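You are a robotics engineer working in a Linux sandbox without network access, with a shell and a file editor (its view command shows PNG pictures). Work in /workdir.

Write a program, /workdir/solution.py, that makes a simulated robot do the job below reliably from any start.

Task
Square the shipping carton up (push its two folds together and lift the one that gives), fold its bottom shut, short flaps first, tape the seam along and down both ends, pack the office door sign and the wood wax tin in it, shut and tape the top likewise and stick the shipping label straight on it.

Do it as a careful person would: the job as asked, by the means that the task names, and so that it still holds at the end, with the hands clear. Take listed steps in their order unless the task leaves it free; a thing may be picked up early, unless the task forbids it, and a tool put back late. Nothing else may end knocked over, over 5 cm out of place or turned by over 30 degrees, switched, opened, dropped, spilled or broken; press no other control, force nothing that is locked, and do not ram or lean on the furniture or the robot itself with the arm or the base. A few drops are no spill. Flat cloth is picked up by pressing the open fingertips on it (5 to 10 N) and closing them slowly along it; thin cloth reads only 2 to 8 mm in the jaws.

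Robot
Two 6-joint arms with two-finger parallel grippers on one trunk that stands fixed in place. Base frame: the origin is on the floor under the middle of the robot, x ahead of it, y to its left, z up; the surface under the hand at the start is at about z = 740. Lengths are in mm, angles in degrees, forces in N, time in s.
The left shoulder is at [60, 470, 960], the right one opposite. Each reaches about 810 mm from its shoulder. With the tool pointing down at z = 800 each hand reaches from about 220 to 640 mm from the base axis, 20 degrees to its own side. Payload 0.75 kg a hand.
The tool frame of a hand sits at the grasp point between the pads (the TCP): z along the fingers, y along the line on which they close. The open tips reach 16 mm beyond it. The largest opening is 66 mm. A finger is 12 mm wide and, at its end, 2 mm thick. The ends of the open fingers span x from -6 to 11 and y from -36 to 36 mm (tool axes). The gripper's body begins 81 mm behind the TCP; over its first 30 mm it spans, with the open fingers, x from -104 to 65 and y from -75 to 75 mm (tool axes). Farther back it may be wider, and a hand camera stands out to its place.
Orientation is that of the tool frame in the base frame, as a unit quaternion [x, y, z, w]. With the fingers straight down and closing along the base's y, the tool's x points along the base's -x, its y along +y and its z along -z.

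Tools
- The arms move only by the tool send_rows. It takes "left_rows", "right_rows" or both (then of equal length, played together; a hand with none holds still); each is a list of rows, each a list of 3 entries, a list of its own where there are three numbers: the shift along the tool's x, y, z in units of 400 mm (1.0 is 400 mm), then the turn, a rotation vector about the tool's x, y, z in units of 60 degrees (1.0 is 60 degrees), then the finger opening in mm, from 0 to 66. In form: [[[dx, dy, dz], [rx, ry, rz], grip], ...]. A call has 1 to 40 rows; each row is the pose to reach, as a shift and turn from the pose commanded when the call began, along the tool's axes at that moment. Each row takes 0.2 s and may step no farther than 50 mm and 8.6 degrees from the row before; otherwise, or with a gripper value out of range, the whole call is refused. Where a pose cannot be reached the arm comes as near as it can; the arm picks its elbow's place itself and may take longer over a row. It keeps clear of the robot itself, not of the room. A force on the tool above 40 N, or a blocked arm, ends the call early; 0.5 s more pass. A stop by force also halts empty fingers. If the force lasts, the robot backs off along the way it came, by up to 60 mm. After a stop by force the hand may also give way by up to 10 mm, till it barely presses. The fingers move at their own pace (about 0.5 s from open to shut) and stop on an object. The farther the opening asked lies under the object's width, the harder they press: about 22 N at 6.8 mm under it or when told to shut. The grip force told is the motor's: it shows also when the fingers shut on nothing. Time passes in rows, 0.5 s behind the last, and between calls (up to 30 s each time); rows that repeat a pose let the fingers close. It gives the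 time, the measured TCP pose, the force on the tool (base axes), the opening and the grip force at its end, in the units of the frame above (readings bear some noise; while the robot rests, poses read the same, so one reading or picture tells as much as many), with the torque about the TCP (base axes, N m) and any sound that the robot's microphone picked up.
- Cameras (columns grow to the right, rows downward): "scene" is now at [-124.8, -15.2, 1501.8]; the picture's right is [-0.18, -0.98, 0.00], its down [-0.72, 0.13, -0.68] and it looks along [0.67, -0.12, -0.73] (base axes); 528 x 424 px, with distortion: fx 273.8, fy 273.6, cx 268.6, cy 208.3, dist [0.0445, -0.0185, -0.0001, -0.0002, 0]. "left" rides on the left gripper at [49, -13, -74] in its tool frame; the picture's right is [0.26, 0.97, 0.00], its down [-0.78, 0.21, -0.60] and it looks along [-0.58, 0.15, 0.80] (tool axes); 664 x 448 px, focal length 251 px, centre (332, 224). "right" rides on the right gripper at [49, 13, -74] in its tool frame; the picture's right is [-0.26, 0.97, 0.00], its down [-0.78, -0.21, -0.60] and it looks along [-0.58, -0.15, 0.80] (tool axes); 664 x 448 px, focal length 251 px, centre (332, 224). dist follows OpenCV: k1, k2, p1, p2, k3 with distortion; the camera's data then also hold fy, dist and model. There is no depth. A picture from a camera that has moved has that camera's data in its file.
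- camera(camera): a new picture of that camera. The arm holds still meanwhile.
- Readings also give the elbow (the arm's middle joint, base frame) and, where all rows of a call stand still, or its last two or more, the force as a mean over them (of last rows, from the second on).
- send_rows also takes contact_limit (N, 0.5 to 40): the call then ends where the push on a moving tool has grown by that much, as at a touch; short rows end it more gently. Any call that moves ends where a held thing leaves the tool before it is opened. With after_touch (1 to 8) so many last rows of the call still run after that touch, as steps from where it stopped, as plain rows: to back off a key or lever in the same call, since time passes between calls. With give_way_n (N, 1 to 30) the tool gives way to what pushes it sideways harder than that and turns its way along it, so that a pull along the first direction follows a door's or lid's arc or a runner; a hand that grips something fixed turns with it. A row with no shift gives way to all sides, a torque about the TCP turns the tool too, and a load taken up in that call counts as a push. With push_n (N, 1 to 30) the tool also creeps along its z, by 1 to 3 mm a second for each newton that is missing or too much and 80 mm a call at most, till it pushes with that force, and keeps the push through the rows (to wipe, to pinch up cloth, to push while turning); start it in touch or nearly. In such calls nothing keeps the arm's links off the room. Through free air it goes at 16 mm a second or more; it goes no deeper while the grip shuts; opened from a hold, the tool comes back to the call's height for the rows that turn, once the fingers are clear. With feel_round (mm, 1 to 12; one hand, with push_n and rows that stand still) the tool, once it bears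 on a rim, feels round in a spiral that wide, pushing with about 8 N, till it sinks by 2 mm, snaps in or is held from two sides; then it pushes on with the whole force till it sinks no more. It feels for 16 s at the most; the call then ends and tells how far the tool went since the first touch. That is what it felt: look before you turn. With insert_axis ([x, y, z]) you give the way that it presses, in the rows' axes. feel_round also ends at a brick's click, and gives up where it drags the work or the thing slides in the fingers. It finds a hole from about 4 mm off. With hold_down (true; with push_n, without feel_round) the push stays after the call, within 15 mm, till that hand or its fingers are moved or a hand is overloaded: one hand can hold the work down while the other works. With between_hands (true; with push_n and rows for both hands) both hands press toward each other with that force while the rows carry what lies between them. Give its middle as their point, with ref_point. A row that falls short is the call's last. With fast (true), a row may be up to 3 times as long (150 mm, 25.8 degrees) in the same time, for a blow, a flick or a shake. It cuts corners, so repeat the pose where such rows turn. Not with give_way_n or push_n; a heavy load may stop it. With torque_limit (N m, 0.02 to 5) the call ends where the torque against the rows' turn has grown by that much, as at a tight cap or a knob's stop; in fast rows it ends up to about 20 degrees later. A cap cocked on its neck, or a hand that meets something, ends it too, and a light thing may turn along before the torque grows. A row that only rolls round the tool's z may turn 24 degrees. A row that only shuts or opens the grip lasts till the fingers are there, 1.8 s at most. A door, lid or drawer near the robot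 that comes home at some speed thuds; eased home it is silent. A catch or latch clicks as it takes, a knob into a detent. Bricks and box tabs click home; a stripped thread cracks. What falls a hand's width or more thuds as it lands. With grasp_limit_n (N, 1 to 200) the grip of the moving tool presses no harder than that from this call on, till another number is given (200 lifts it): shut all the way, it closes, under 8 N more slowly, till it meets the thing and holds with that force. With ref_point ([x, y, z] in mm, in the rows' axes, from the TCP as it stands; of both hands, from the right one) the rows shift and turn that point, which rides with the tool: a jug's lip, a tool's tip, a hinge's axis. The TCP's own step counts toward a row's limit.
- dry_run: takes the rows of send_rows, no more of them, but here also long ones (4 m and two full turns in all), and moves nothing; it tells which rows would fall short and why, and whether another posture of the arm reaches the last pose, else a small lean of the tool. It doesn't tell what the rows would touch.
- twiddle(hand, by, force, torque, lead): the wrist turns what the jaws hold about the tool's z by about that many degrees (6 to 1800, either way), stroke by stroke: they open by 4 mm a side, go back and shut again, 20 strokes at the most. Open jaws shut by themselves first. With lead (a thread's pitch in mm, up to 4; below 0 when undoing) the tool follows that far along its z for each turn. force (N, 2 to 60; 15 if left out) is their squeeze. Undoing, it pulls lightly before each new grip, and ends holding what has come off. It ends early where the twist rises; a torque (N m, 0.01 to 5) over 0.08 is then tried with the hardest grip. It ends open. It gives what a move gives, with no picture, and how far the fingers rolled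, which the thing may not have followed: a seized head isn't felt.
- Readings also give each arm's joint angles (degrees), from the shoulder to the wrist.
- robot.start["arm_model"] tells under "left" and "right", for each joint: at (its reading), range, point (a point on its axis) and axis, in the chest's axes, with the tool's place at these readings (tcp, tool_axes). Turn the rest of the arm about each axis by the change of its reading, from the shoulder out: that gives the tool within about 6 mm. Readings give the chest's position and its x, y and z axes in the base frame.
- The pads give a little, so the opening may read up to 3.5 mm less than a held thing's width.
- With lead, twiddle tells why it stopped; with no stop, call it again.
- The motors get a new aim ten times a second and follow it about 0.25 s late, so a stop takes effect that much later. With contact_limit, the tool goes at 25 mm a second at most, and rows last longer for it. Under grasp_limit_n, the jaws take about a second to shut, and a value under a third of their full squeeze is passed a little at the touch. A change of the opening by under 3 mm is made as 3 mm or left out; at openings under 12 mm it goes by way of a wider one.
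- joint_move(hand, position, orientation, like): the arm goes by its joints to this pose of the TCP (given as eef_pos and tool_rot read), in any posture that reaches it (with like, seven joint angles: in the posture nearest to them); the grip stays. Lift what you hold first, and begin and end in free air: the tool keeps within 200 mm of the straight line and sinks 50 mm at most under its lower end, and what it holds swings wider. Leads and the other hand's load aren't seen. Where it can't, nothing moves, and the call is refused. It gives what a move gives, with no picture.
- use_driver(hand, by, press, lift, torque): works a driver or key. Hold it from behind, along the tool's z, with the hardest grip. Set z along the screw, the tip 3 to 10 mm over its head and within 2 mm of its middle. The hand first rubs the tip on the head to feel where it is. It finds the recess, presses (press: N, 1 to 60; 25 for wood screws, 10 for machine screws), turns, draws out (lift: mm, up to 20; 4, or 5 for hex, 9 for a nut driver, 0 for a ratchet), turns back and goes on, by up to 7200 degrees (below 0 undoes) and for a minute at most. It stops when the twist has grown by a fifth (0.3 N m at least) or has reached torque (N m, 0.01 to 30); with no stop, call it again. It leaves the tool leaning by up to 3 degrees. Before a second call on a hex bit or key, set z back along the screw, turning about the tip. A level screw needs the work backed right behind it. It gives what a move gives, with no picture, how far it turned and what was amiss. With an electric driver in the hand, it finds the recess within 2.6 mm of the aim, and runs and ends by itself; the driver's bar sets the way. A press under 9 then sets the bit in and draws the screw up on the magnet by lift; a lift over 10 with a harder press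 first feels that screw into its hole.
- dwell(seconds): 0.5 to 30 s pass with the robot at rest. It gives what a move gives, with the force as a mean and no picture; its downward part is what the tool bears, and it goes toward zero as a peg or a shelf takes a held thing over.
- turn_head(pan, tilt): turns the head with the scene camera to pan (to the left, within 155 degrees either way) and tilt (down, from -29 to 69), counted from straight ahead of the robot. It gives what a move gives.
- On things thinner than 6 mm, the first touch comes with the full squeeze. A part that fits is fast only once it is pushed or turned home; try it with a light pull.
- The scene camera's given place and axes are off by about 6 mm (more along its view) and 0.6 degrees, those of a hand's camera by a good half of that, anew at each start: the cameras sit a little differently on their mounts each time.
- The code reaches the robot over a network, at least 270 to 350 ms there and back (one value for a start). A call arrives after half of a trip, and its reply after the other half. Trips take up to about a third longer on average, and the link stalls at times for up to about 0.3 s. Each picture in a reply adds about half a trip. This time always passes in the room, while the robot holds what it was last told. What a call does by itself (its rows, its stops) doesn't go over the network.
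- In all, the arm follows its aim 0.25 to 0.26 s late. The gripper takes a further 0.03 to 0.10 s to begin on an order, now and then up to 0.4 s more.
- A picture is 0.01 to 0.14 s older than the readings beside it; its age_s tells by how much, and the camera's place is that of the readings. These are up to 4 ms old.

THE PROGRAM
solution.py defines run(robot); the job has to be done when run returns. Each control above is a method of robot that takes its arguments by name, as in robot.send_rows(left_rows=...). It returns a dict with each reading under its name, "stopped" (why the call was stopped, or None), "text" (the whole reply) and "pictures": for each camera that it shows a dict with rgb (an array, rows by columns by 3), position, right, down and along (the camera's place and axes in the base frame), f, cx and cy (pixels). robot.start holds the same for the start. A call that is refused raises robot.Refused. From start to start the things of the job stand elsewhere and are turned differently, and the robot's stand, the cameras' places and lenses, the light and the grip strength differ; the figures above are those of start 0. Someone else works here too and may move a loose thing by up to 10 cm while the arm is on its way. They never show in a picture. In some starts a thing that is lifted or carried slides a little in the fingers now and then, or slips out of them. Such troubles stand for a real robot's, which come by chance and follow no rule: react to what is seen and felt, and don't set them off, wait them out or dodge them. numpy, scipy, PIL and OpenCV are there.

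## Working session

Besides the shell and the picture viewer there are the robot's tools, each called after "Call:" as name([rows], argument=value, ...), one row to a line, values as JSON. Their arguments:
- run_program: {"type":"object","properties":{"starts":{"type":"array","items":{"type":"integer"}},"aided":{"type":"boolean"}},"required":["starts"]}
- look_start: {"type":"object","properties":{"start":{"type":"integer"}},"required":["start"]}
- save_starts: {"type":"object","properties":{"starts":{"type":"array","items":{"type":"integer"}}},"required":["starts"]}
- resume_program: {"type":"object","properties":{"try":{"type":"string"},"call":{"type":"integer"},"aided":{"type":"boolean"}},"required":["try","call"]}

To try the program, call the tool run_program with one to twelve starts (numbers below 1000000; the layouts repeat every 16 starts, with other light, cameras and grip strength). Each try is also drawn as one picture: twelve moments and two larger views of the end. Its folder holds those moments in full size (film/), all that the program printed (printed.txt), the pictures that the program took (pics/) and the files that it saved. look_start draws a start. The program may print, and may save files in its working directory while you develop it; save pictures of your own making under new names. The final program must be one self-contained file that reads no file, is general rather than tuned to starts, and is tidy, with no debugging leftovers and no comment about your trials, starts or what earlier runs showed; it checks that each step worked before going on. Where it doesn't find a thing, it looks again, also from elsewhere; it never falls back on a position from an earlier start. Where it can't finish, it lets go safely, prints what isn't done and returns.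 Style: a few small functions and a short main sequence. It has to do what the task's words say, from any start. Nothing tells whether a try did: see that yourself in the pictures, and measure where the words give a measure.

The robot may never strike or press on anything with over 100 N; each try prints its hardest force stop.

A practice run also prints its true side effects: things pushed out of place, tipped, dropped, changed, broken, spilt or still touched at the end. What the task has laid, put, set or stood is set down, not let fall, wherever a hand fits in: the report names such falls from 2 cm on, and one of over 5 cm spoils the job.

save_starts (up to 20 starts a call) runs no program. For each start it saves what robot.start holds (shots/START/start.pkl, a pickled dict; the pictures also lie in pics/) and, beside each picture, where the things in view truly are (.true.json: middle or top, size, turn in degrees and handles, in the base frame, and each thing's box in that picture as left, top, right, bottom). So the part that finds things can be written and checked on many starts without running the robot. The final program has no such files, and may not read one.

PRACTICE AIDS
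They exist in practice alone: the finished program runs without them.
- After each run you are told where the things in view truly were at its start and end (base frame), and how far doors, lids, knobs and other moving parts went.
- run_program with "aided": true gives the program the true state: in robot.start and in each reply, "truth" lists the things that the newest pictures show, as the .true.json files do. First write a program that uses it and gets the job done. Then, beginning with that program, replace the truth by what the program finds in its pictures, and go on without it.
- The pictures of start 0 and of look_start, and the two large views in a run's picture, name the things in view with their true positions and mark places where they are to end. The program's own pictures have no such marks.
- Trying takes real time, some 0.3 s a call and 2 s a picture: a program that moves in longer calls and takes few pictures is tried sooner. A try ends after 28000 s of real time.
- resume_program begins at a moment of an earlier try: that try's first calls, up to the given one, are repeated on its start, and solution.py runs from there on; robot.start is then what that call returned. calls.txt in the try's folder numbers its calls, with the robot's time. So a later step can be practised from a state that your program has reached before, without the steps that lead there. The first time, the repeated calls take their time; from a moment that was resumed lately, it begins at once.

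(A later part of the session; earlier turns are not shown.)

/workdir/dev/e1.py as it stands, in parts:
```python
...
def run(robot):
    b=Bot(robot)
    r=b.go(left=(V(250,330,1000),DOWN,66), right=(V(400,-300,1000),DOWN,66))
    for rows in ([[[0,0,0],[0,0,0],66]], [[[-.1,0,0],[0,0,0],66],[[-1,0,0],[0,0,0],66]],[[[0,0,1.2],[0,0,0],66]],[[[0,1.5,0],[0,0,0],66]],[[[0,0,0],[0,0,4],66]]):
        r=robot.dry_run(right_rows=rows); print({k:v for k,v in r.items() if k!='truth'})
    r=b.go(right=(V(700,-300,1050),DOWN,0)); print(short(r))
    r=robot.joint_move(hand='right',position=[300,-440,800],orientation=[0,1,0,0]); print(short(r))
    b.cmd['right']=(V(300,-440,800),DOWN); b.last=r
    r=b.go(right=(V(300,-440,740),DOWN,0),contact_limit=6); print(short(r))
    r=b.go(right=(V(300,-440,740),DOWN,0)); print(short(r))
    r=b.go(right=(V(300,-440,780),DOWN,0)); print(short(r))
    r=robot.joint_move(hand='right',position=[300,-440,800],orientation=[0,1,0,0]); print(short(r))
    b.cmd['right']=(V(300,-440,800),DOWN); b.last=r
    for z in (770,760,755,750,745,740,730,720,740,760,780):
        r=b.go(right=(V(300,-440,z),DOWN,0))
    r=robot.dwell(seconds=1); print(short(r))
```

Call:
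run_program(starts=[12])

```text
start 12: the program ran to its end; ended at 29 s after 24 calls; force stops 3, the hardest at 61 N; side effects: none; picture: runs/004_start12/film.png
truly, at the start (base frame, mm): shipping carton middle [420.0, -105.0, 742.0], turned -90.0 degrees; office door sign middle [384.0, 41.0, 752.0], turned 176.0 degrees; shipping carton inside top [375.0, -105.0, 818.0], turned -90.0 degrees; wood wax tin middle [342.0, 157.0, 753.0], turned -52.0 degrees; shipping label middle [520.0, 160.0, 815.0], turned -90.0 degrees; shipping carton back wall middle [420.0, -255.0, 751.0], turned to 178.0 degrees (shut 90.0, open 0.0); shipping carton back bottom flap middle [331.0, -255.0, 751.0], turned to 0.0 degrees (shut 90.0, open 0.0); shipping carton back top flap middle [509.0, -255.0, 751.0], turned to 0.0 degrees (shut 90.0, open 0.0); shipping carton front bottom flap middle [331.0, -105.0, 742.0], turned to 0.0 degrees (shut 90.0, open 0.0); shipping carton left wall middle [420.0, -70.0, 748.0], turned to 2.0 degrees (shut 90.0, open 0.0); shipping carton front top flap middle [509.0, -105.0, 742.0], turned to 0.0 degrees (shut 90.0, open 0.0); shipping carton left bottom flap middle [335.0, -70.0, 748.0], turned to 0.0 degrees (shut 90.0, open 0.0); shipping carton left top flap middle [505.0, -70.0, 748.0], turned to 0.0 degrees (shut 90.0, open 0.0); label feeder middle [546.0, 160.0, 777.0], turned -90.0 degrees; red tape gun middle [439.0, -516.0, 769.0], turned 10.0 degrees; leaflet middle [779.0, -180.0, 873.0], turned -90.0 degrees
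truly, at the end (base frame, mm): shipping carton middle [420.0, -105.0, 742.0], turned -90.0 degrees; office door sign middle [384.0, 41.0, 752.0], turned 176.0 degrees; shipping carton inside top [375.0, -105.0, 818.0], turned -90.0 degrees; wood wax tin middle [342.0, 157.0, 753.0], turned -52.0 degrees; shipping label middle [520.0, 160.0, 815.0], turned -90.0 degrees; shipping carton right bottom flap middle [335.0, -290.0, 744.0], turned to -0.0 degrees (shut 90.0, open 0.0); red tape gun middle [439.0, -516.0, 769.0], turned 10.0 degrees; shipping carton back bottom flap middle [331.0, -255.0, 751.0], turned to 0.0 degrees (shut 90.0, open 0.0); shipping carton back wall middle [420.0, -255.0, 751.0], turned to 178.0 degrees (shut 90.0, open 0.0); shipping carton back top flap middle [509.0, -255.0, 751.0], turned to 0.0 degrees (shut 90.0, open 0.0); shipping carton front bottom flap middle [331.0, -105.0, 742.0], turned to 0.0 degrees (shut 90.0, open 0.0); shipping carton left bottom flap middle [335.0, -70.0, 748.0], turned to 0.0 degrees (shut 90.0, open 0.0); shipping carton left wall middle [420.0, -70.0, 748.0], turned to 2.0 degrees (shut 90.0, open 0.0); shipping carton front top flap middle [509.0, -105.0, 742.0], turned to 0.0 degrees (shut 90.0, open 0.0); label feeder middle [546.0, 160.0, 777.0], turned -90.0 degrees; shipping carton left top flap middle [505.0, -70.0, 748.0], turned to 0.0 degrees (shut 90.0, open 0.0)
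truly, parts that move: shipping carton back wall turns from 90 (shut) to 0 (open) degrees: 178 at the start, 178 to 178 on the way, 178 at the end; shipping carton back bottom flap turns from 90 (shut) to 0 (open) degrees: 0 at the start, 0 to 0 on the way, 0 at the end; shipping carton back top flap turns from 90 (shut) to 0 (open) degrees: 0 at the start, 0 to 0 on the way, 0 at the end; shipping carton front bottom flap turns from 90 (shut) to 0 (open) degrees: 0 at the start, 0 to 0 on the way, 0 at the end; shipping carton left wall turns from 90 (shut) to 0 (open) degrees: 2 at the start, 2 to 2 on the way, 2 at the end; shipping carton front top flap turns from 90 (shut) to 0 (open) degrees: 0 at the start, 0 to 0 on the way, 0 at the end; shipping carton left bottom flap turns from 90 (shut) to 0 (open) degrees: 0 at the start, 0 to 0 on the way, 0 at the end; shipping carton left top flap turns from 90 (shut) to 0 (open) degrees: 0 at the start, 0 to 0 on the way, 0 at the end
.02, -0.02, -0.06] | right_width: 0.0 | right_grasp_force: 25.8 | right_joint angles: [7.4, 5.5, 0.0, 144.1, -0.2, 31.6, 7.9] | right_elbow: [146.9, -458.9, 1253.0]
right cmd [ 300. -440.  770.] err [-1.6  0.3 -0.4] [-0.2  0.6 -0.2] F [-0.6, 0.3, 0.6] None [7.4, 11.5, 0.0, 144.0, -0.3, 25.1, 7.9]
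right cmd [ 300. -440.  760.] err [-1.   0.5 -0.9] [-0.2  0.5 -0.2] F [-0.9, 0.3, 1.3] None [7.4, 13.9, 0.0, 144.0, -0.4, 22.5, 7.9]
right cmd [ 300. -440.  755.] err [-0.7  0.4  1.1] [-0.2  0.3 -0.1] F [-1.7, -1.2, 9.8] None [7.4, 14.6, 0.0, 144.0, -0.5, 21.7, 7.9]
right cmd [ 300. -440.  750.] err [-0.5  0.2  5.9] [-0.2  0.2 -0.1] F [-7.1, -1.9, 34.5] None [7.3, 14.6, 0.0, 144.1, -0.5, 21.5, 7.9]
right cmd [ 300. -440.  745.] err [-0.5  1.  11.1] [-0.2  0.1  0. ] F [-0.2, 0.5, -0.7] stopped in row 1 (right hand): the force on the tool passed its limit at 61 N (the readings are from after the stop); the commanded pose is now the measured one [7.5, 14.5, 0.0, 144.2, -0.5, 21.5, 7.9]
right cmd [ 300. -440.  740.] err [-0.2  0.8 15.9] [-0.2  0.   0.1] F [-6.2, -1.2, 27.5] None [7.5, 14.6, 0.0, 144.2, -0.6, 21.3, 8.0]
right cmd [ 300. -440.  730.] err [-0.6  0.9 25.9] [-0.1 -0.2 -0.5] F [-0.4, 0.4, 3.1] stopped in row 1 (right hand): the force on the tool passed its limit at 54 N (the readings are from after the stop); the commanded pose is now the measured one [7.4, 14.5, 0.0, 144.4, -0.3, 21.0, 8.1]
right cmd [ 300. -440.  720.] err [-0.5  0.9 35.9] [-0.1 -0.2 -0.3] F [-1.4, -0.5, 5.4] stopped in row 1 (right hand): the force on the tool passed its limit at 54 N (the readings are from after the stop); the commanded pose is now the measured one [7.5, 14.5, 0.0, 144.4, -0.4, 21.0, 8.1]
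right cmd [ 300. -440.  740.] err [-2.8  0.8 32.6] [-0.2  0.3 -0.3] F [1.6, 0.4, -1.2] None [7.5, 10.5, 0.0, 144.4, -0.3, 25.5, 8.0]
right cmd [ 300. -440.  760.] err [-5.2  0.5 31.7] [-0.2  0.6 -0.3] F [-0.7, -0.2, -2.1] None [7.5, 5.9, 0.0, 144.4, -0.2, 30.3, 7.9]
right cmd [ 300. -440.  780.] err [-5.9  0.6 32.6] [-0.2  0.7 -0.3] F [-0.7, 0.3, -1.9] None [7.5, 1.4, 0.0, 143.7, -0.2, 35.7, 7.9]
clock: 28.4 | right_eef_pos: [294.1, -439.5, 813.0] | right_tool_rot: [0.003, 1.0, -0.002, -0.006] | right_force: [-0.4, 0.2, -2.1] | right_mean force: [-0.19, 0.4, -2.42] | right_ft_torque: [0.06, -0.03, -0.04] | right_width: 0.0 | right_grasp_force: 0.0 | right_joint angles: [7.5, 1.3, 0.0, 143.6, -0.2, 35.8, 7.9] | right_elbow: [125.9, -461.0, 1258.9] | stops so far: 3, the hardest at 61 N
```

```bash
cd /workdir; head -c 3500 runs/004*/printed.txt; cat runs/004*/calls.txt | tr '\n' ';'
```

```text
left cmd [ 250.  330. 1000.] err [ 0.2 -1.4 -0.7] [-0.2  0.1  0.1] F [2.5, -2.0, 2.2] None [36.4, -21.9, 0.0, 123.8, 0.2, 78.2, 36.4]
right cmd [ 400. -300. 1000.] err [ 1.8  3.5 -4.4] [-0.2  0.6  0.1] F [3.4, 1.5, 0.6] None [26.8, 6.1, 0.0, 94.8, 0.1, 79.7, 26.6]
{'stopped': None, 'text': 'every row is in reach', 'every row is in reach': '', 'pictures': {}}
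{'stopped': None, 'text': 'right hand would fall short: row 2 (row 2: the arm is stretched; short by 212.0 mm and 0.0 degrees; no clear posture reaches the last pose from here)', 'right hand would fall short': 'row 2 (row 2: the arm is stretched; short by 212.0 mm and 0.0 degrees; no clear posture reaches the last pose from here)', 'pictures': {}}
{'stopped': None, 'text': 'every row is in reach', 'every row is in reach': '', 'pictures': {}}
{'stopped': None, 'text': 'right hand would fall short: row 1 (row 1: the arm is stretched; short by 328.0 mm and 0.0 degrees; no clear posture reaches the last pose from here)', 'right hand would fall short': 'row 1 (row 1: the arm is stretched; short by 328.0 mm and 0.0 degrees; no clear posture reaches the last pose from here)', 'pictures': {}}
{'stopped': None, 'text': 'right hand would fall short: row 1 (row 1: joint 6 at its end (1 is at the shoulder); short by 1.0 mm and 91.0 degrees; another posture of the arm reaches the last pose)', 'right hand would fall short': 'row 1 (row 1: joint 6 at its end (1 is at the shoulder); short by 1.0 mm and 91.0 degrees; another posture of the arm reaches the last pose)', 'pictures': {}}
right cmd [ 700. -300. 1050.] err [-127.5    3.9  -24.6] [-0.1  0.9  0. ] F [-3.0, 0.0, 0.2] None [18.7, 50.8, 0.0, 15.3, 0.2, 114.8, 18.7]
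clock: 5.2 | right_eef_pos: [572.5, -296.1, 1025.4] | right_tool_rot: [0.0, 1.0, -0.001, -0.008] | right_force: [-3.0, 0.0, 0.2] | right_ft_torque: [-0.02, 0.02, -0.06] | right_width: 0.0 | right_grasp_force: 26.6 | right_joint angles: [18.7, 50.8, 0.0, 15.3, 0.2, 114.8, 18.7] | right_elbow: [315.8, -384.0, 1104.0] | right hand out of reach, approached as far as the arm can: row 5 (row 5: the arm is stretched; short by 18.0 mm and 0.0 degrees)
clock: 8.8 | right_eef_pos: [297.0, -438.9, 796.3] | right_tool_rot: [0.001, 1.0, -0.003, -0.01] | right_force: [2.9, 1.2, -1.9] | right_ft_torque: [-0.03, 0.04, -0.08] | right_width: 0.0 | right_grasp_force: 25.8 | right_joint angles: [7.6, 5.5, 0.0, 143.4, -0.2, 32.2, 7.9] | right_elbow: [147.2, -457.9, 1252.9]
right cmd [ 300. -440.  740.] err [-0.1  1.1 15.9] [-0.2  0.3 -0.3] F [0.1, 1.0, 5.6] stopped in row 2 (right hand): the force on the tool changed by as much as was asked; the commanded pose now lies on the row's line, as far along as the tool got [7.5, 14.7, 0.0, 144.0, -0.4, 21.7, 8.1]
clock: 11.8 | right_eef_pos: [299.9, -438.9, 755.9] | right_tool_rot: [0.003, 1.0, -0.002, -0.003] | right_force: [0.1, 1.0, 5.6] | right_ft_torque: [0.02, 0.01, 0.0] | right_width: 0.0 | right_grasp_force: 26.3 | right_joint angles: [7.5, 14.7, 0.0, 144.0, -0.4, 21.7, 8.1] | right_elbow: [192.0, -453.1, 1235.0] | stopped in row 2 (right hand): the force on the tool changed by as much as was asked; the commanded pose now lies on the row's line, as far along as the tool got
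right cmd [ 300. -440.  740.] err [-0.1  1.1 15.9] [-0.2  0.3 -0.3] F [1.9, -0.4, 4.0] None [7.5, 14.7, 0.0, 144.0, -0.4, 21.7, 8.1]
clock: 12.8 | right_eef_pos: [299.9, -438.9, 755.9] | right_tool_rot: [0.003, 1.0, -0.002, -0.003] | right_force: [1.9, -0.4, 4.0] | right_mean force:1 1.7 s send_rows;2 2.0 s dry_run;3 2.3 s dry_run;4 2.6 s dry_run;5 3.0 s dry_run;6 3.3 s dry_run;7 5.2 s send_rows;8 8.8 s joint_move;9 11.8 s send_rows;10 12.8 s send_rows;11 13.8 s send_rows;12 14.9 s joint_move;13 15.9 s send_rows;14 16.9 s send_rows;15 17.9 s send_rows;16 19.0 s send_rows;17 20.1 s send_rows;18 21.1 s send_rows;19 22.3 s send_rows;20 23.6 s send_rows;21 24.6 s send_rows;22 25.6 s send_rows;23 26.6 s send_rows;24 28.4 s dwell;
```

```bash
cd /workdir && cat > dev/ov.py <<'E'
import json,numpy as np,cv2,sys
def load(f):
    c=json.load(open(f.replace('.png','.json'))); c={k:(np.array(v) if isinstance(v,list) else v) for k,v in c.items()}
    c['rgb']=cv2.imread(f)[:,:,::-1].copy(); return c
def proj(c,P):
    P=np.atleast_2d(P)-c['position']; x=P@c['right']/(P@c['along']); y=P@c['down']/(P@c['along'])
    if 'dist' in c:
        k1,k2,p1,p2,k3=c['dist']; r=x*x+y*y; s=1+k1*r+k2*r*r+k3*r**3
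        x,y=x*s+2*p1*x*y+p2*(r+2*x*x),y*s+p1*(r+2*y*y)+2*p2*x*y
    return np.c_[c['cx']+c['f']*x,c['cy']+c.get('fy',c['f'])*y]
def unproj(c,uv,z):
    uv=np.atleast_2d(uv).astype(float)
    x=(uv[:,0]-c['cx'])/c['f']; y=(uv[:,1]-c['cy'])/c.get('fy',c['f'])
    if 'dist' in c:
        K=np.array([[c['f'],0,c['cx']],[0,c['fy'],c['cy']],[0,0,1]])
        x,y=cv2.undistortPoints(uv[:,None],K,c['dist'])[:,0].T
    d=np.outer(x,c['right'])+np.outer(y,c['down'])+c['along']
    return c['position']+d*((z-c['position'][2])/d[:,2])[:,None]
def ortho(c,z,x0,x1,y0,y1,s=1):
    X,Y=np.meshgrid(np.arange(x1,x0,-1/s),np.arange(y1,y0,-1/s),indexing='ij')
    uv=proj(c,np.c_[X.ravel(),Y.ravel(),np.full(X.size,z)]).astype(np.float32).reshape(*X.shape,2)
    return cv2.remap(c['rgb'],uv[...,0],uv[...,1],cv2.INTER_CUBIC)
E
python3 - <<'E'
import sys; sys.path.insert(0,'/workdir/dev')
from ov import *
out=[]
for f in ['000_left','000_right','002_scene','027_left','011_right','021_left']:
    c=load(f'/workdir/runs/002_start12/pics/{f}.png')
    im=ortho(c,752,200,650,-420,240,1)
    P=lambda x,y:(int(240-y),int(650-x))
    cv2.rectangle(im,P(293.5,-365),P(546.5,5),(0,255,0),1)
    cv2.line(im,P(293.5,-145),P(546.5,-145),(0,255,0),1)
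    cv2.circle(im,P(342,157),27,(0,255,0),1)
    out.append(im)
cv2.imwrite('/tmp/m.png',np.vstack([np.hstack(out[:3]),np.hstack(out[3:])])[:,:,::-1])
E
```

```text
(no output)
```

View /tmp/m.png

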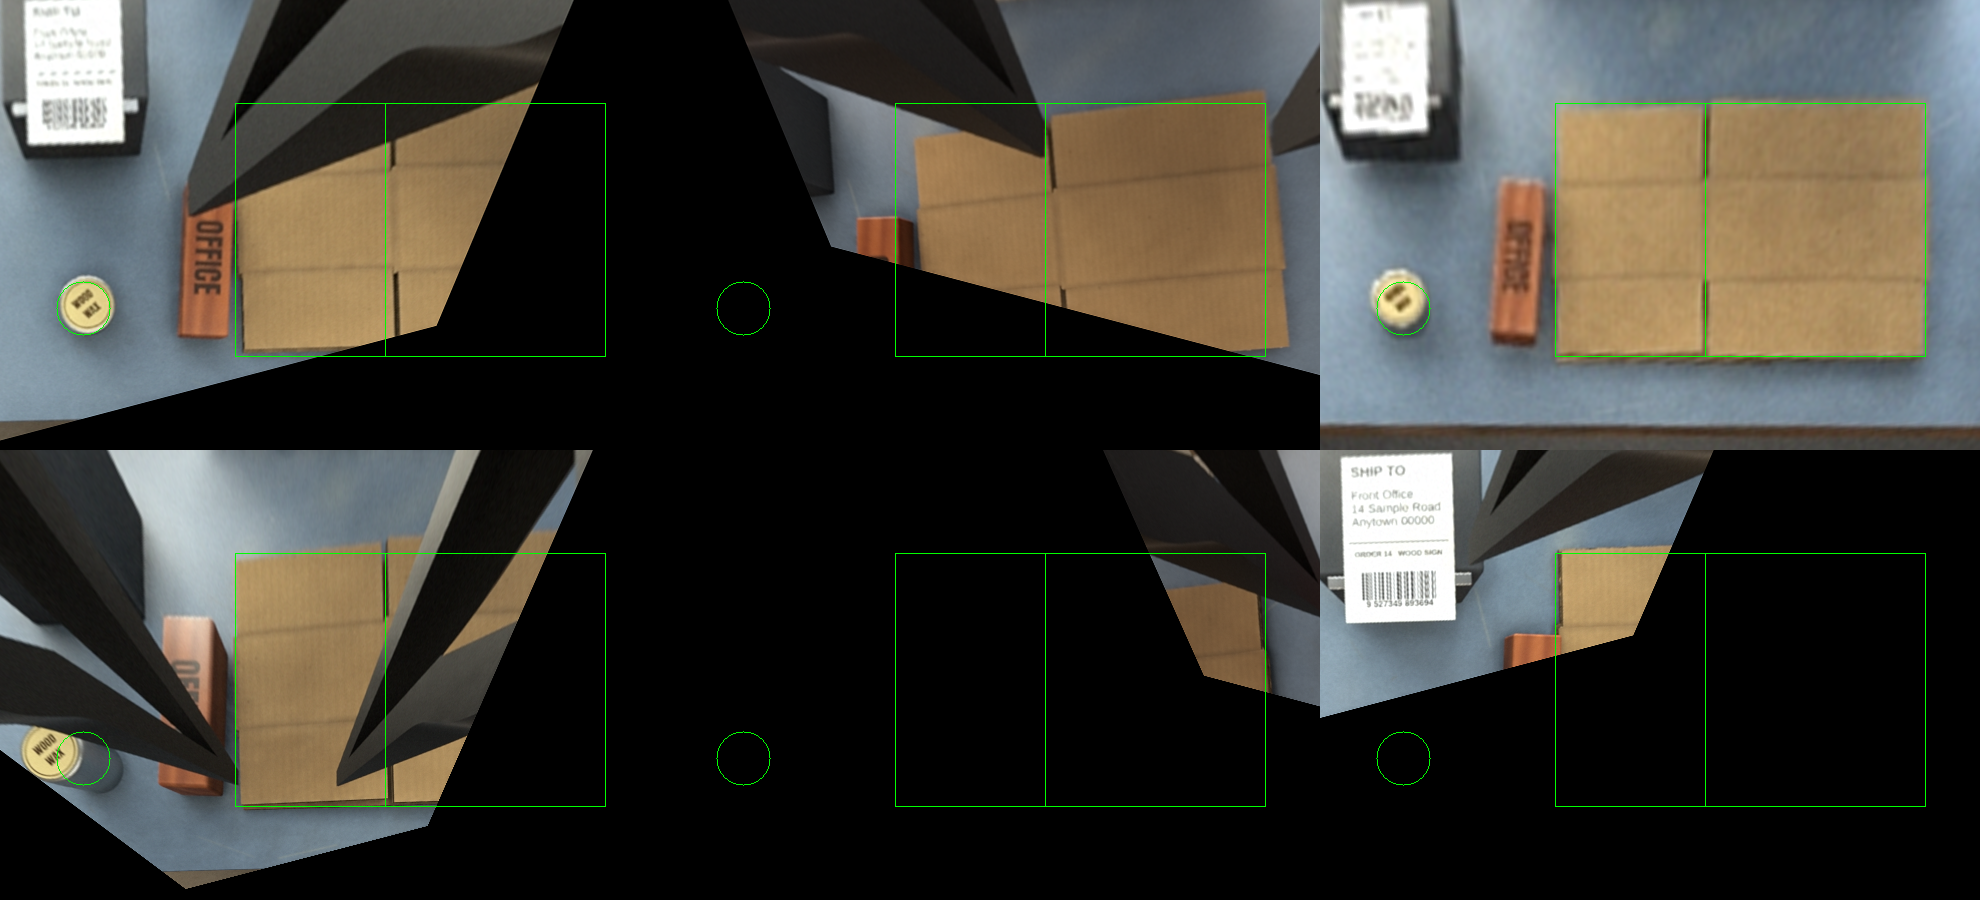

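```bash
cd /workdir && cat > dev/lib1.py <<'E'
import numpy as np, cv2, time
from scipy.spatial.transform import Rotation as Rot
np.set_printoptions(precision=1, suppress=True, linewidth=160)
HANDS=('left','right')
def V(*a): return np.array(a, float)
X,Y,Z=np.eye(3)
def unit(v): v=np.asarray(v,float); return v/np.linalg.norm(v)
def frame(z, y):
    z=unit(z); y=np.asarray(y,float); y=unit(y-z*(y@z)); return np.column_stack([np.cross(y,z),y,z])
def rot(axis,deg): return Rot.from_rotvec(unit(axis)*np.radians(deg)).as_matrix()
def rotvec(R): return np.degrees(Rot.from_matrix(R).as_rotvec())
def unrotvec(v): return Rot.from_rotvec(np.radians(v)).as_matrix()
DOWN=frame((0,0,-1),(0,1,0))
SH={'left':V(60,470,960),'right':V(60,-470,960)}
SG={'left':-1,'right':1}
def fk(h,q):
    s=SG[h]; R=rot(Z,s*q[0])@rot(Y,q[1]); p=SH[h]+R@V(60,0,300)
    R=R@rot(Y,q[2]-90); p=p+R@V(300,0,0)
    R=R@rot(X,s*q[3])@rot(Y,q[4])@rot(X,s*q[5])
    return p+R@V(200,0,0), R@frame(X,Y)
def ik(h,p,R):
    s=SG[h]; w=p-R[:,2]*200-SH[h]; r=np.hypot(w[0],w[1]); d=np.linalg.norm(w); a=np.hypot(60,300)
    if d>a+300: return None
    q0=np.degrees(np.arctan2(w[1],w[0]))
    q1=np.degrees(np.arctan2(r,w[2])-np.arccos((a*a+d*d-9e4)/(2*a*d))-np.arctan2(60,300))
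    q2=180-np.degrees(np.arccos((a*a+9e4-d*d)/(2*a*300))-np.arctan2(60,300))
    M=(rot(Z,q0)@rot(Y,q1+q2-90)).T@R@frame(X,Y).T
    e=Rot.from_matrix(M).as_euler('XYX',degrees=True)
    return V(s*q0,q1,q2,s*e[0],e[1],s*e[2])
class Bot:
    def __init__(s, robot):
        s.r=robot; s.last=robot.start; s.n=0
        s.cmd={h:s.pose(h) for h in HANDS}
        s.grip={h:float(np.clip(s.last[h+'_width'],0,66)) for h in HANDS}
    def pose(s,h):
        return np.array(s.last[h+'_eef_pos'],float), Rot.from_quat(s.last[h+'_tool_rot']).as_matrix()
    def force(s,h): return np.array(s.last[h+'_force'])
    def go(s, step=40, turn=8, hold=0, quiet=False, **kw):
        tg={h:kw.pop(h) for h in HANDS if h in kw}
        tg={h:(w if isinstance(w,list) else [w]) for h,w in tg.items()}
        m=max(len(w) for w in tg.values())
        dense={h:[] for h in tg}; cur={h:(*s.cmd[h],s.grip[h]) for h in tg}
        for k in range(m):
            nxt={}; n=1
            for h,w in tg.items():
                t=w[min(k,len(w)-1)]; p0,R0,g0=cur[h]
                nxt[h]=(p0 if t[0] is None else np.array(t[0],float), R0 if len(t)<2 or t[1] is None else t[1], g0 if len(t)<3 or t[2] is None else t[2])
                n=max(n,int(np.ceil(np.linalg.norm(nxt[h][0]-p0)/step)),int(np.ceil(np.linalg.norm(rotvec(R0.T@nxt[h][1]))/turn)))
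            for h in tg:
                p0,R0,_=cur[h]; p,R,g=nxt[h]; rv=rotvec(R0.T@R)
                dense[h]+=[(p0+(p-p0)*t,R0@unrotvec(rv*t),g) for t in np.arange(1,n+1)/n]
            cur=nxt
        for h in tg: dense[h]+=[dense[h][-1]]*hold
        N=len(dense[h]); i=0
        while i<N:
            j=min(N,i+40)
            for h in tg:
                for k in range(i,j):
                    if np.linalg.norm(rotvec(s.cmd[h][1].T@dense[h][k][1]))>150: j=k; break
            rows={h+'_rows':[[list(s.cmd[h][1].T@(p-s.cmd[h][0])/400),list(rotvec(s.cmd[h][1].T@R)/60),float(g)] for p,R,g in dense[h][i:j]] for h in tg}
            s.last=s.r.send_rows(**rows,**kw); s.n+=1
            bad=s.last['stopped']
            for h in tg:
                s.cmd[h]=dense[h][j-1][:2]; s.grip[h]=dense[h][j-1][2]
                if bad or h+' hand out of reach' in s.last['text'] or 'push_n' in kw: s.cmd[h]=s.pose(h)
            extra=[l for l in s.last['text'].split('\n') if 'reach' in l or 'sound' in l or 'heard' in l]
            if extra: print('   !',extra)
            if bad: break
            i=j
        if not quiet:
            for h in tg:
                q,Q=s.pose(h); p,R,g=dense[h][-1]
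                print('#%d %.0fs'%(s.n,s.last['clock']),h[0],'cmd',p,'err',q-p,rotvec(Q@R.T),'F',s.last[h+'_force'],'w',s.last[h+'_width'],(s.last['stopped'] or '')[:90])
        return s.last
    def cam(s,c):
        r=s.r.camera(camera=c); s.n+=1; s.truth=r.get('truth'); return r['pictures'][c]
def T(r,name):
    t=r['truth'] if isinstance(r,dict) and 'truth' in r else r
    if isinstance(t,dict): t=t['things']
    for x in t:
        if x['name']==name: return x
def state(r):
    t=r['truth'] if isinstance(r,dict) and 'truth' in r else r
    if isinstance(t,dict): t=t['things']
    o=[]
    for x in t:
        n=x['name']
        if n.startswith('shipping carton'):
            n=''.join(w[0] for w in n.split()[2:]) if 'back' not in n else 'B'+''.join(w[0] for w in n.split()[3:])
            if 'now' in x: o.append('%s=%.0f'%(n,x['now']))
            else: o.insert(0,'%s%s y%.0f t%s'%(n,[int(v) for v in x.get('centre',x.get('top'))],x['yaw'],x.get('tilt')))
    print('    ',' '.join(o))
E
cat > /tmp/t.py <<'E'
exec(open('/workdir/dev/lib1.py').read())
for h,q,p in (('right',[42.1, 48.4,58.1, -48.3, 43.9, 69.5],(621.2,-102.1,899.6)),('left',[47.3, 27.6, 101.7, -29.7, 38.2, 68.9],(428.6,160.8,825.9)),('right',[28.9, 33.5, 99.5, -39.1, 76.3, 108.7],(439.8,-400,830.6))):
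    P,R=fk(h,q); print(P,p,R.round(2).tolist(),ik(h,P,R))
print(rot(Y,-50)@DOWN, rot(Y,-25)@DOWN,rot((1,0,0),-45)@rot((0,0,1),-60)@DOWN)
E
python3 /tmp/t.py
```

```text
[ 621.9 -101.8  899.7] (621.2, -102.1, 899.6) [[-0.65, 0.01, 0.76], [0.0, 1.0, -0.01], [-0.76, -0.0, -0.65]] [ 42.1  48.4  58.1 -48.3  43.9  69.5]
[429.1 160.3 825.4] (428.6, 160.8, 825.9) [[-0.91, -0.0, 0.41], [0.0, 1.0, 0.01], [-0.41, 0.01, -0.91]] [ 47.3  27.6 101.7 -29.7  38.2  68.9]
[ 440.4 -400.   829.9] (439.8, -400, 830.6) [[-0.5, 0.87, -0.0], [0.62, 0.36, -0.7], [-0.61, -0.35, -0.71]] [ 28.9  33.5  99.5 -39.1  76.3 108.7]
[[-0.6  0.   0.8]
 [ 0.   1.   0. ]
 [-0.8  0.  -0.6]] [[-0.9  0.   0.4]
 [ 0.   1.   0. ]
 [-0.4  0.  -0.9]] [[-0.5  0.9  0. ]
 [ 0.6  0.4 -0.7]
 [-0.6 -0.4 -0.7]]
```

```bash
cd /workdir && cat > dev/e1.py <<'E'
def run(robot):
    b=Bot(robot)
    RL=rot(Z,-90)@rot(Y,-30)@DOWN
    b.go(left=(V(330,200,1130),RL,66), right=(V(380,-150,950),DOWN,66))
    b.cam('left'); b.cam('scene')
    b.go(right=(V(380,-150,950),rot(Z,90)@DOWN,66)); b.cam('left')
    b.go(right=(V(380,-150,950),rot(Z,0)@DOWN,0)); b.cam('left'); b.cam('right')
    b.go(right=(V(380,-150,950),rot(Z,-90)@DOWN,0)); b.cam('left')
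E
cat dev/lib1.py dev/e1.py > solution.py
```

```text
(no output)
```

Call:
run_program(starts=[1])

```text
start 1: the program ran to its end; ended at 16 s after 10 calls; force stops 0; side effects: none; picture: runs/005_start1/film.png
truly, at the start (base frame, mm): shipping carton middle [395.0, -139.0, 742.0], turned -87.0 degrees; office door sign middle [424.0, 276.0, 752.0], turned 91.0 degrees; shipping carton inside top [350.0, -141.0, 818.0], turned -87.0 degrees; wood wax tin middle [318.0, 128.0, 753.0], turned -137.0 degrees; shipping label middle [603.0, 140.0, 815.0], turned -100.0 degrees; shipping carton left bottom flap middle [308.0, -108.0, 748.0], turned to 0.0 degrees (shut 90.0, open 0.0); shipping carton front bottom flap middle [306.0, -143.0, 742.0], turned to 0.0 degrees (shut 90.0, open 0.0); shipping carton left wall middle [393.0, -104.0, 748.0], turned to 2.0 degrees (shut 90.0, open 0.0); shipping carton left top flap middle [478.0, -100.0, 748.0], turned to 0.0 degrees (shut 90.0, open 0.0); shipping carton back bottom flap middle [313.0, -293.0, 751.0], turned to 0.0 degrees (shut 90.0, open 0.0); label feeder middle [629.0, 136.0, 777.0], turned -100.0 degrees; shipping carton back wall middle [402.0, -289.0, 751.0], turned to 178.0 degrees (shut 90.0, open 0.0); shipping carton front top flap middle [483.0, -134.0, 742.0], turned to 0.0 degrees (shut 90.0, open 0.0); shipping carton back top flap middle [491.0, -284.0, 751.0], turned to 0.0 degrees (shut 90.0, open 0.0)
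truly, at the end (base frame, mm): shipping carton middle [395.0, -139.0, 742.0], turned -87.0 degrees; office door sign middle [424.0, 276.0, 752.0], turned 91.0 degrees; shipping carton inside top [350.0, -141.0, 818.0], turned -87.0 degrees; wood wax tin middle [318.0, 128.0, 753.0], turned -137.0 degrees; shipping label middle [603.0, 140.0, 815.0], turned -100.0 degrees; shipping carton left wall middle [393.0, -104.0, 748.0], turned to 2.0 degrees (shut 90.0, open 0.0); shipping carton left bottom flap middle [308.0, -108.0, 748.0], turned to 0.0 degrees (shut 90.0, open 0.0); shipping carton front bottom flap middle [306.0, -143.0, 742.0], turned to 0.0 degrees (shut 90.0, open 0.0); shipping carton left top flap middle [478.0, -100.0, 748.0], turned to 0.0 degrees (shut 90.0, open 0.0); shipping carton front top flap middle [483.0, -134.0, 742.0], turned to 0.0 degrees (shut 90.0, open 0.0); shipping carton back wall middle [402.0, -289.0, 751.0], turned to 178.0 degrees (shut 90.0, open 0.0); shipping carton back bottom flap middle [313.0, -293.0, 751.0], turned to 0.0 degrees (shut 90.0, open 0.0); shipping carton back top flap middle [491.0, -284.0, 751.0], turned to 0.0 degrees (shut 90.0, open 0.0); red tape gun middle [460.0, -479.0, 769.0], turned 17.0 degrees; leaflet middle [755.0, -187.0, 873.0], turned -88.0 degrees; label feeder middle [629.0, 136.0, 777.0], turned -100.0 degrees
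truly, parts that move: shipping carton left bottom flap turns from 90 (shut) to 0 (open) degrees: 0 at the start, 0 to 0 on the way, 0 at the end; shipping carton front bottom flap turns from 90 (shut) to 0 (open) degrees: 0 at the start, 0 to 0 on the way, 0 at the end; shipping carton left wall turns from 90 (shut) to 0 (open) degrees: 2 at the start, 2 to 2 on the way, 2 at the end; shipping carton left top flap turns from 90 (shut) to 0 (open) degrees: 0 at the start, 0 to 0 on the way, 0 at the end; shipping carton back bottom flap turns from 90 (shut) to 0 (open) degrees: 0 at the start, 0 to 0 on the way, 0 at the end; shipping carton back wall turns from 90 (shut) to 0 (open) degrees: 178 at the start, 178 to 178 on the way, 178 at the end; shipping carton front top flap turns from 90 (shut) to 0 (open) degrees: 0 at the start, 0 to 0 on the way, 0 at the end; shipping carton back top flap turns from 90 (shut) to 0 (open) degrees: 0 at the start, 0 to 0 on the way, 0 at the end
#1 3s l cmd [ 330.  200. 1130.] err [ 0.4  0.4 -7.2] [0.8 0.5 0.4] F [0.3, -1.5, -2.7] w 66.0 
#1 3s r cmd [ 380. -150.  950.] err [-1.3  2.9  6. ] [ 0.6 -0.5  0.1] F [-0.6, 0.7, 2.0] w 66.0 
#4 7s r cmd [ 380. -150.  950.] err [-0.8  1.2  2.7] [ 0.3 -0.  -0.3] F [-1.8, -0.6, -0.5] w 66.0 
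#6 11s r cmd [ 380. -150.  950.] err [-0.3  1.3  2.2] [ 0.3 -0.2  0.6] F [-0.3, -0.5, 0.8] w 0.0 
#9 15s r cmd [ 380. -150.  950.] err [-0.3  0.9  2.1] [0.2 0.  0.5] F [0.6, 0.3, 1.0] w 0.0
```

```bash
cd /workdir; python3 - <<'E'
from PIL import Image
import glob
fs=sorted(glob.glob('runs/005*/pics/*.png'))[3:]
W=Image.new('RGB',(664*3,448*2))
for k,f in enumerate(fs):
    im=Image.open(f).point(lambda v:255*(v/255)**.6)
    W.paste(im.rotate(0 if 'scene' in f else 180),((k%3)*664,(k//3)*448))
W.save('/tmp/m.png')
E
```

```text
(no output)
```

View /tmp/m.png

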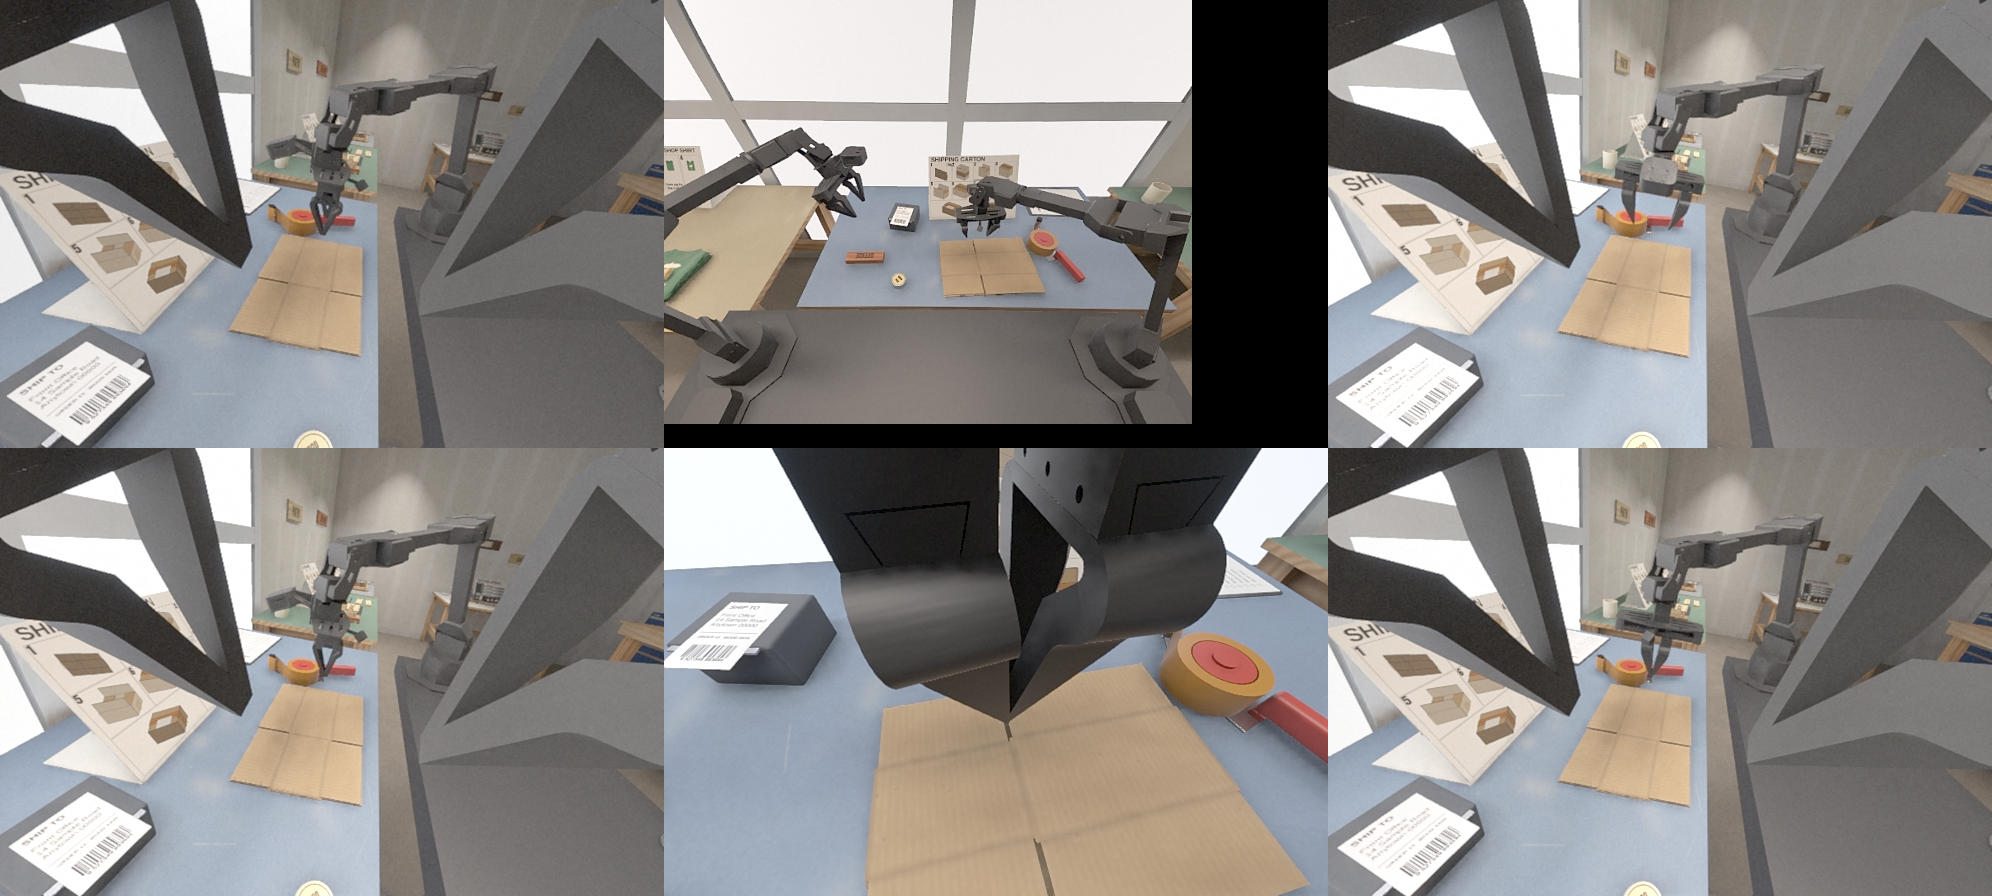

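```bash
cd /workdir && cat > dev/e1.py <<'E'
def run(robot):
    b=Bot(robot)
    c=T(robot.start,'shipping carton left wall'); u=unit(V(*T(robot.start,'shipping carton back wall')['centre'][:2],0)-V(*c['centre'][:2],0)); v=np.cross(Z,u)
    o=V(*c['centre'][:2],740)+u*35
    P=lambda a,bb,z:o+u*a+v*bb+Z*z
    RL=rot(v,-35)@frame(-Z,v); RR=rot(v,25)@frame(-Z,-v)
    if RL[:,2]@u<0: RL=rot(v,35)@frame(-Z,v)
    if RR[:,2]@u>0: RR=rot(v,-25)@frame(-Z,-v)
    print(RL,RR)
    tl=lambda p:(p-RL[:,2]*16,RL,0); tr=lambda p:(p-RR[:,2]*16,RR,0)
    print(ik('left',*tl(P(-125,0,3))[:2]),ik('right',*tr(P(275,0,3))[:2]))
    b.go(left=tl(P(-130,0,60)),right=tr(P(280,0,80)))
    b.go(left=tl(P(-130,0,20)),right=tr(P(280,0,20)))
    b.go(left=tl(P(-130,0,-10)),contact_limit=5)
    b.go(right=tr(P(280,0,-10)),contact_limit=5)
    pl=b.cmd['left'][0]; pr=b.cmd['right'][0]
    b.go(left=(pl+u*18+Z*2,),right=(pr-u*15+Z*2,),step=5)
    b.cam('scene'); state(b.truth); b.cam('right'); b.cam('left')
    b.go(right=(pr-u*28+Z*2,),step=3); state(b.last)
    arc=lambda a,r:(pr-u*170+u*r*np.cos(np.radians(a))+Z*(2+r*np.sin(np.radians(a))),)
    b.go(right=[arc(a,140) for a in (3,6,10,15)],step=6); state(b.last)
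    b.cam('scene'); state(b.truth)
    b.go(right=[arc(a,138) for a in (20,30,40,50)],step=12); state(b.last)
    b.cam('scene'); state(b.truth)
    b.go(right=[arc(a,135) for a in (60,70,80,90)],step=12); state(b.last)
    b.cam('scene'); state(b.truth)
    b.go(right=(b.cmd['right'][0]+u*80,)); state(b.last)
    b.cam('scene'); state(b.truth)
E
cat dev/lib1.py dev/e1.py > solution.py
```

```text
(no output)
```

Call:
run_program(starts=[1], aided=true)

```text
start 1: the program ran to its end; ended at 25 s after 17 calls; force stops 0; side effects: none; picture: runs/006_start1/film.png
truly, at the start (base frame, mm): shipping carton middle [395.0, -139.0, 742.0], turned -87.0 degrees; office door sign middle [424.0, 276.0, 752.0], turned 91.0 degrees; shipping carton inside top [350.0, -141.0, 818.0], turned -87.0 degrees; wood wax tin middle [318.0, 128.0, 753.0], turned -137.0 degrees; shipping label middle [603.0, 140.0, 815.0], turned -100.0 degrees; shipping carton left bottom flap middle [308.0, -108.0, 748.0], turned to 0.0 degrees (shut 90.0, open 0.0); shipping carton front bottom flap middle [306.0, -143.0, 742.0], turned to 0.0 degrees (shut 90.0, open 0.0); shipping carton left wall middle [393.0, -104.0, 748.0], turned to 2.0 degrees (shut 90.0, open 0.0); shipping carton left top flap middle [478.0, -100.0, 748.0], turned to 0.0 degrees (shut 90.0, open 0.0); shipping carton back bottom flap middle [313.0, -293.0, 751.0], turned to 0.0 degrees (shut 90.0, open 0.0); label feeder middle [629.0, 136.0, 777.0], turned -100.0 degrees; shipping carton back wall middle [402.0, -289.0, 751.0], turned to 178.0 degrees (shut 90.0, open 0.0); shipping carton front top flap middle [483.0, -134.0, 742.0], turned to 0.0 degrees (shut 90.0, open 0.0);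 shipping carton back top flap middle [491.0, -284.0, 751.0], turned to 0.0 degrees (shut 90.0, open 0.0)
truly, at the end (base frame, mm): shipping carton middle [408.0, -119.0, 742.0], turned -86.0 degrees; office door sign middle [424.0, 276.0, 752.0], turned 91.0 degrees; shipping carton inside top [364.0, -123.0, 819.0], turned -86.0 degrees; wood wax tin middle [318.0, 128.0, 753.0], turned -137.0 degrees; shipping label middle [603.0, 140.0, 815.0], turned -100.0 degrees; shipping carton left wall middle [406.0, -84.0, 748.0], turned to 2.0 degrees (shut 90.0, open 0.0); shipping carton left top flap middle [490.0, -78.0, 748.0], turned to 0.1 degrees (shut 90.0, open 0.0); shipping carton left bottom flap middle [321.0, -91.0, 748.0], turned to 0.1 degrees (shut 90.0, open 0.0); red tape gun middle [460.0, -479.0, 769.0], turned 17.0 degrees; shipping carton front top flap middle [497.0, -113.0, 742.0], turned to -0.0 degrees (shut 90.0, open 0.0); shipping carton front bottom flap middle [320.0, -126.0, 742.0], turned to -0.0 degrees (shut 90.0, open 0.0); shipping carton right wall middle [423.0, -304.0, 744.0], turned to 2.0 degrees (shut 90.0, open 0.0); shipping carton right bottom flap middle [338.0, -310.0, 744.0], turned to 0.0 degrees (shut 90.0, open 0.0); shipping carton right top flap middle [507.0, -297.0, 744.0], turned to 0.1 degrees (shut 90.0, open 0.0); shipping carton back wall middle [420.0, -269.0, 751.0], turned to 178.0 degrees (shut 90.0, open 0.0); shipping carton back bottom flap middle [331.0, -276.0, 751.0], turned to 0.4 degrees (shut 90.0, open 0.0)
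truly, parts that move: shipping carton left bottom flap turns from 90 (shut) to 0 (open) degrees: 0 at the start, 0 to 0.1 on the way, 0.1 at the end; shipping carton front bottom flap turns from 90 (shut) to 0 (open) degrees: 0 at the start, 0 to 0 on the way, -0 at the end; shipping carton left wall turns from 90 (shut) to 0 (open) degrees: 2 at the start, 2 to 2 on the way, 2 at the end; shipping carton left top flap turns from 90 (shut) to 0 (open) degrees: 0 at the start, 0 to 0.1 on the way, 0.1 at the end; shipping carton back bottom flap turns from 90 (shut) to 0 (open) degrees: 0 at the start, 0 to 0.4 on the way, 0.4 at the end; shipping carton back wall turns from 90 (shut) to 0 (open) degrees: 178 at the start, 178 to 178 on the way, 178 at the end; shipping carton front top flap turns from 90 (shut) to 0 (open) degrees: 0 at the start, 0 to 0 on the way, -0 at the end; shipping carton back top flap turns from 90 (shut) to 0 (open) degrees: 0 at the start, 0 to 0 on the way, 0 at the end
1] F [-2.9, 2.4, 1.4] w 0.0 
#2 5s r cmd [ 408.6 -425.4  774.5] err [2.5 4.8 3.7] [ 1.1 -0.4  0.2] F [0.7, 0.3, 1.5] w 0.0 
#3 6s l cmd [387.9   0.1 743.1] err [ 1.1  1.3 18.9] [0.2 0.  0.2] F [0.2, 0.6, 3.1] w 0.0 stopped in row 1 (left hand): the force on the tool changed by as much as was asked; the c
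#4 8s r cmd [ 408.6 -425.4  744.5] err [ 2.7  4.6 16.7] [ 1.3 -0.5 -0.2] F [1.7, 0.5, 2.3] w 0.0 stopped in row 1 (right hand): the force on the tool changed by as much as was asked; the 
#5 10s l cmd [389.9 -16.6 764. ] err [1.9 2.8 3. ] [ 0.2 -0.4 -0.1] F [-2.3, 3.7, 1.6] w 0.0 
#5 10s r cmd [ 410.6 -405.8  763.2] err [ 0.6 -2.  -1.6] [-0.2  0.1  0.5] F [1.9, -0.7, -0.8] w 0.0 
     i[350, -139, 818] y-87 tNone [395, -137, 742] y-87 t0 lw=2 Bw=178 ltf=0 lbf=0 Bbf=0 Btf=0 ftf=0 fbf=0
#9 14s r cmd [ 409.9 -392.8  763.2] err [ 2.  -5.9 -1.8] [-0.4  0.1  0.1] F [1.8, -2.2, 3.1] w 0.0 
     i[350, -130, 818] y-87 tNone [394, -128, 742] y-87 t0 lw=2 rw=2 ltf=0 Bw=178 rbf=-0 rtf=-0 lbf=0 ftf=0 Bbf=0 Btf=0
#10 16s r cmd [ 409.6 -386.1  799.4] err [ 0.8 -8.5 -5.3] [-0.7  0.4 -0.6] F [1.4, -3.0, -2.3] w 0.0 
     i[349, -122, 828] y-87 tNone [394, -127, 752] y-87 t5 lw=2 rw=2 ltf=0 lbf=0 rbf=-0 Bw=178 rtf=-0 ftf=0 fbf=0 Bbf=0
     i[349, -122, 828] y-87 tNone [394, -127, 752] y-87 t5 lw=2 rw=2 ltf=0 lbf=0 rbf=-0 Bw=178 rtf=-0 ftf=0 fbf=0 Bbf=0
#12 20s r cmd [ 407.3 -339.6  868.9] err [  7.2 -36.   -5.6] [-2.  -0.  -3.6] F [-0.1, -18.6, 2.5] w 0.0 
     i[352, -101, 846] y-87 tNone [398, -120, 773] y-87 t16 lw=2 rw=2 ltf=0 lbf=0 rbf=-0 Bw=178 rtf=-0 ftf=0 fbf=0 Bbf=0
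     i[352, -100, 846] y-87 tNone [398, -119, 773] y-87 t16 lw=2 rw=2 ltf=0 lbf=0 rbf=-0 Bw=178 rtf=-0 ftf=0 fbf=0 Bbf=0
#14 22s r cmd [ 403.  -251.   898.2] err [  24.5 -109.5  -12.6] [-3.1 -1.3 -6.3] F [0.8, -1.0, 0.4] w 0.0 stopped in row 6 (right hand): the arm was blocked (hand on something outside); the comman
     i[361, -88, 851] y-86 tNone [408, -110, 779] y-86 t20 lw=2 rw=2 ltf=0 lbf=0 rbf=-0 Bw=178 rtf=-0 ftf=-0 fbf=-0 Bbf=0 Btf=0
     i[361, -88, 851] y-86 tNone [408, -110, 779] y-86 t20 lw=2 rw=2 ltf=0 lbf=0 rbf=-0 Bw=178 rtf=-0 ftf=-0 fbf=-0 Bbf=0 Btf=0
#16 24s r cmd [ 431.4 -440.4  885.6] err [-4.2  0.8 -2.4] [ 0.4  0.5 -0.3] F [-2.6, 0.9, 0.6] w 0.0 
     i[364, -123, 819] y-86 tNone [408, -119, 742] y-86 t0 lw=2 ltf=0 lbf=0 ftf=-0 fbf=-0 rw=2 rbf=0 rtf=0 Bw=178 Bbf=0
     i[364, -123, 819] y-86 tNone [408, -119, 742] y-86 t0 lw=2 ltf=0 lbf=0 ftf=-0 fbf=-0 rw=2 rbf=0 rtf=0 Bw=178 Bbf=0
```

```bash
cd /workdir; cat > dev/show.py <<'E'
import sys,glob,os
from PIL import Image, ImageDraw
# show.py [run] [first] [last] [cols] [scale]
a=sys.argv[1:]
runs=sorted(glob.glob('/workdir/runs/*'))
run=runs[-1] if not a or a[0]=='-' else [r for r in runs if os.path.basename(r).startswith(a[0])][-1]
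fs=[f for f in sorted(glob.glob(run+'/pics/*.png'),key=lambda f:int(os.path.basename(f).split('_')[0])) if not os.path.basename(f).startswith('000')]
if len(a)>1 and a[1]!='-':
    sel=eval('list(range(len(fs)))[%s]'%a[1]) if ':' in a[1] else [int(x) for x in a[1].split(',')]
    fs=[fs[i] for i in sel]
cols=int(a[2]) if len(a)>2 else 3; sc=float(a[3]) if len(a)>3 else 0.8
w,h=int(664*sc),int(448*sc)
W=Image.new('RGB',(w*cols,h*((len(fs)+cols-1)//cols)))
for k,f in enumerate(fs):
    im=Image.open(f).convert('RGB').point(lambda v:255*(v/255)**.8)
    if 'scene' in f:
        import json; sys.path.insert(0,'/workdir/dev'); from ov import load,proj
        c=load(f); u,v=proj(c,[[float(os.environ.get('CX',420)),float(os.environ.get('CY',-130)),840]])[0]; s=c['f']*0.42
        im=im.crop((int(u-s),int(v-s*.675),int(u+s),int(v+s*.675)))
    else: im=im.rotate(180)
    im=im.resize((w,h),Image.LANCZOS)
    ImageDraw.Draw(im).text((3,3),os.path.basename(f),fill=(255,255,0))
    W.paste(im,((k%cols)*w,(k//cols)*h))
W.save('/tmp/m.png'); print(run,len(fs))
E
python3 dev/show.py
```

```text
/workdir/runs/006_start1 7
```

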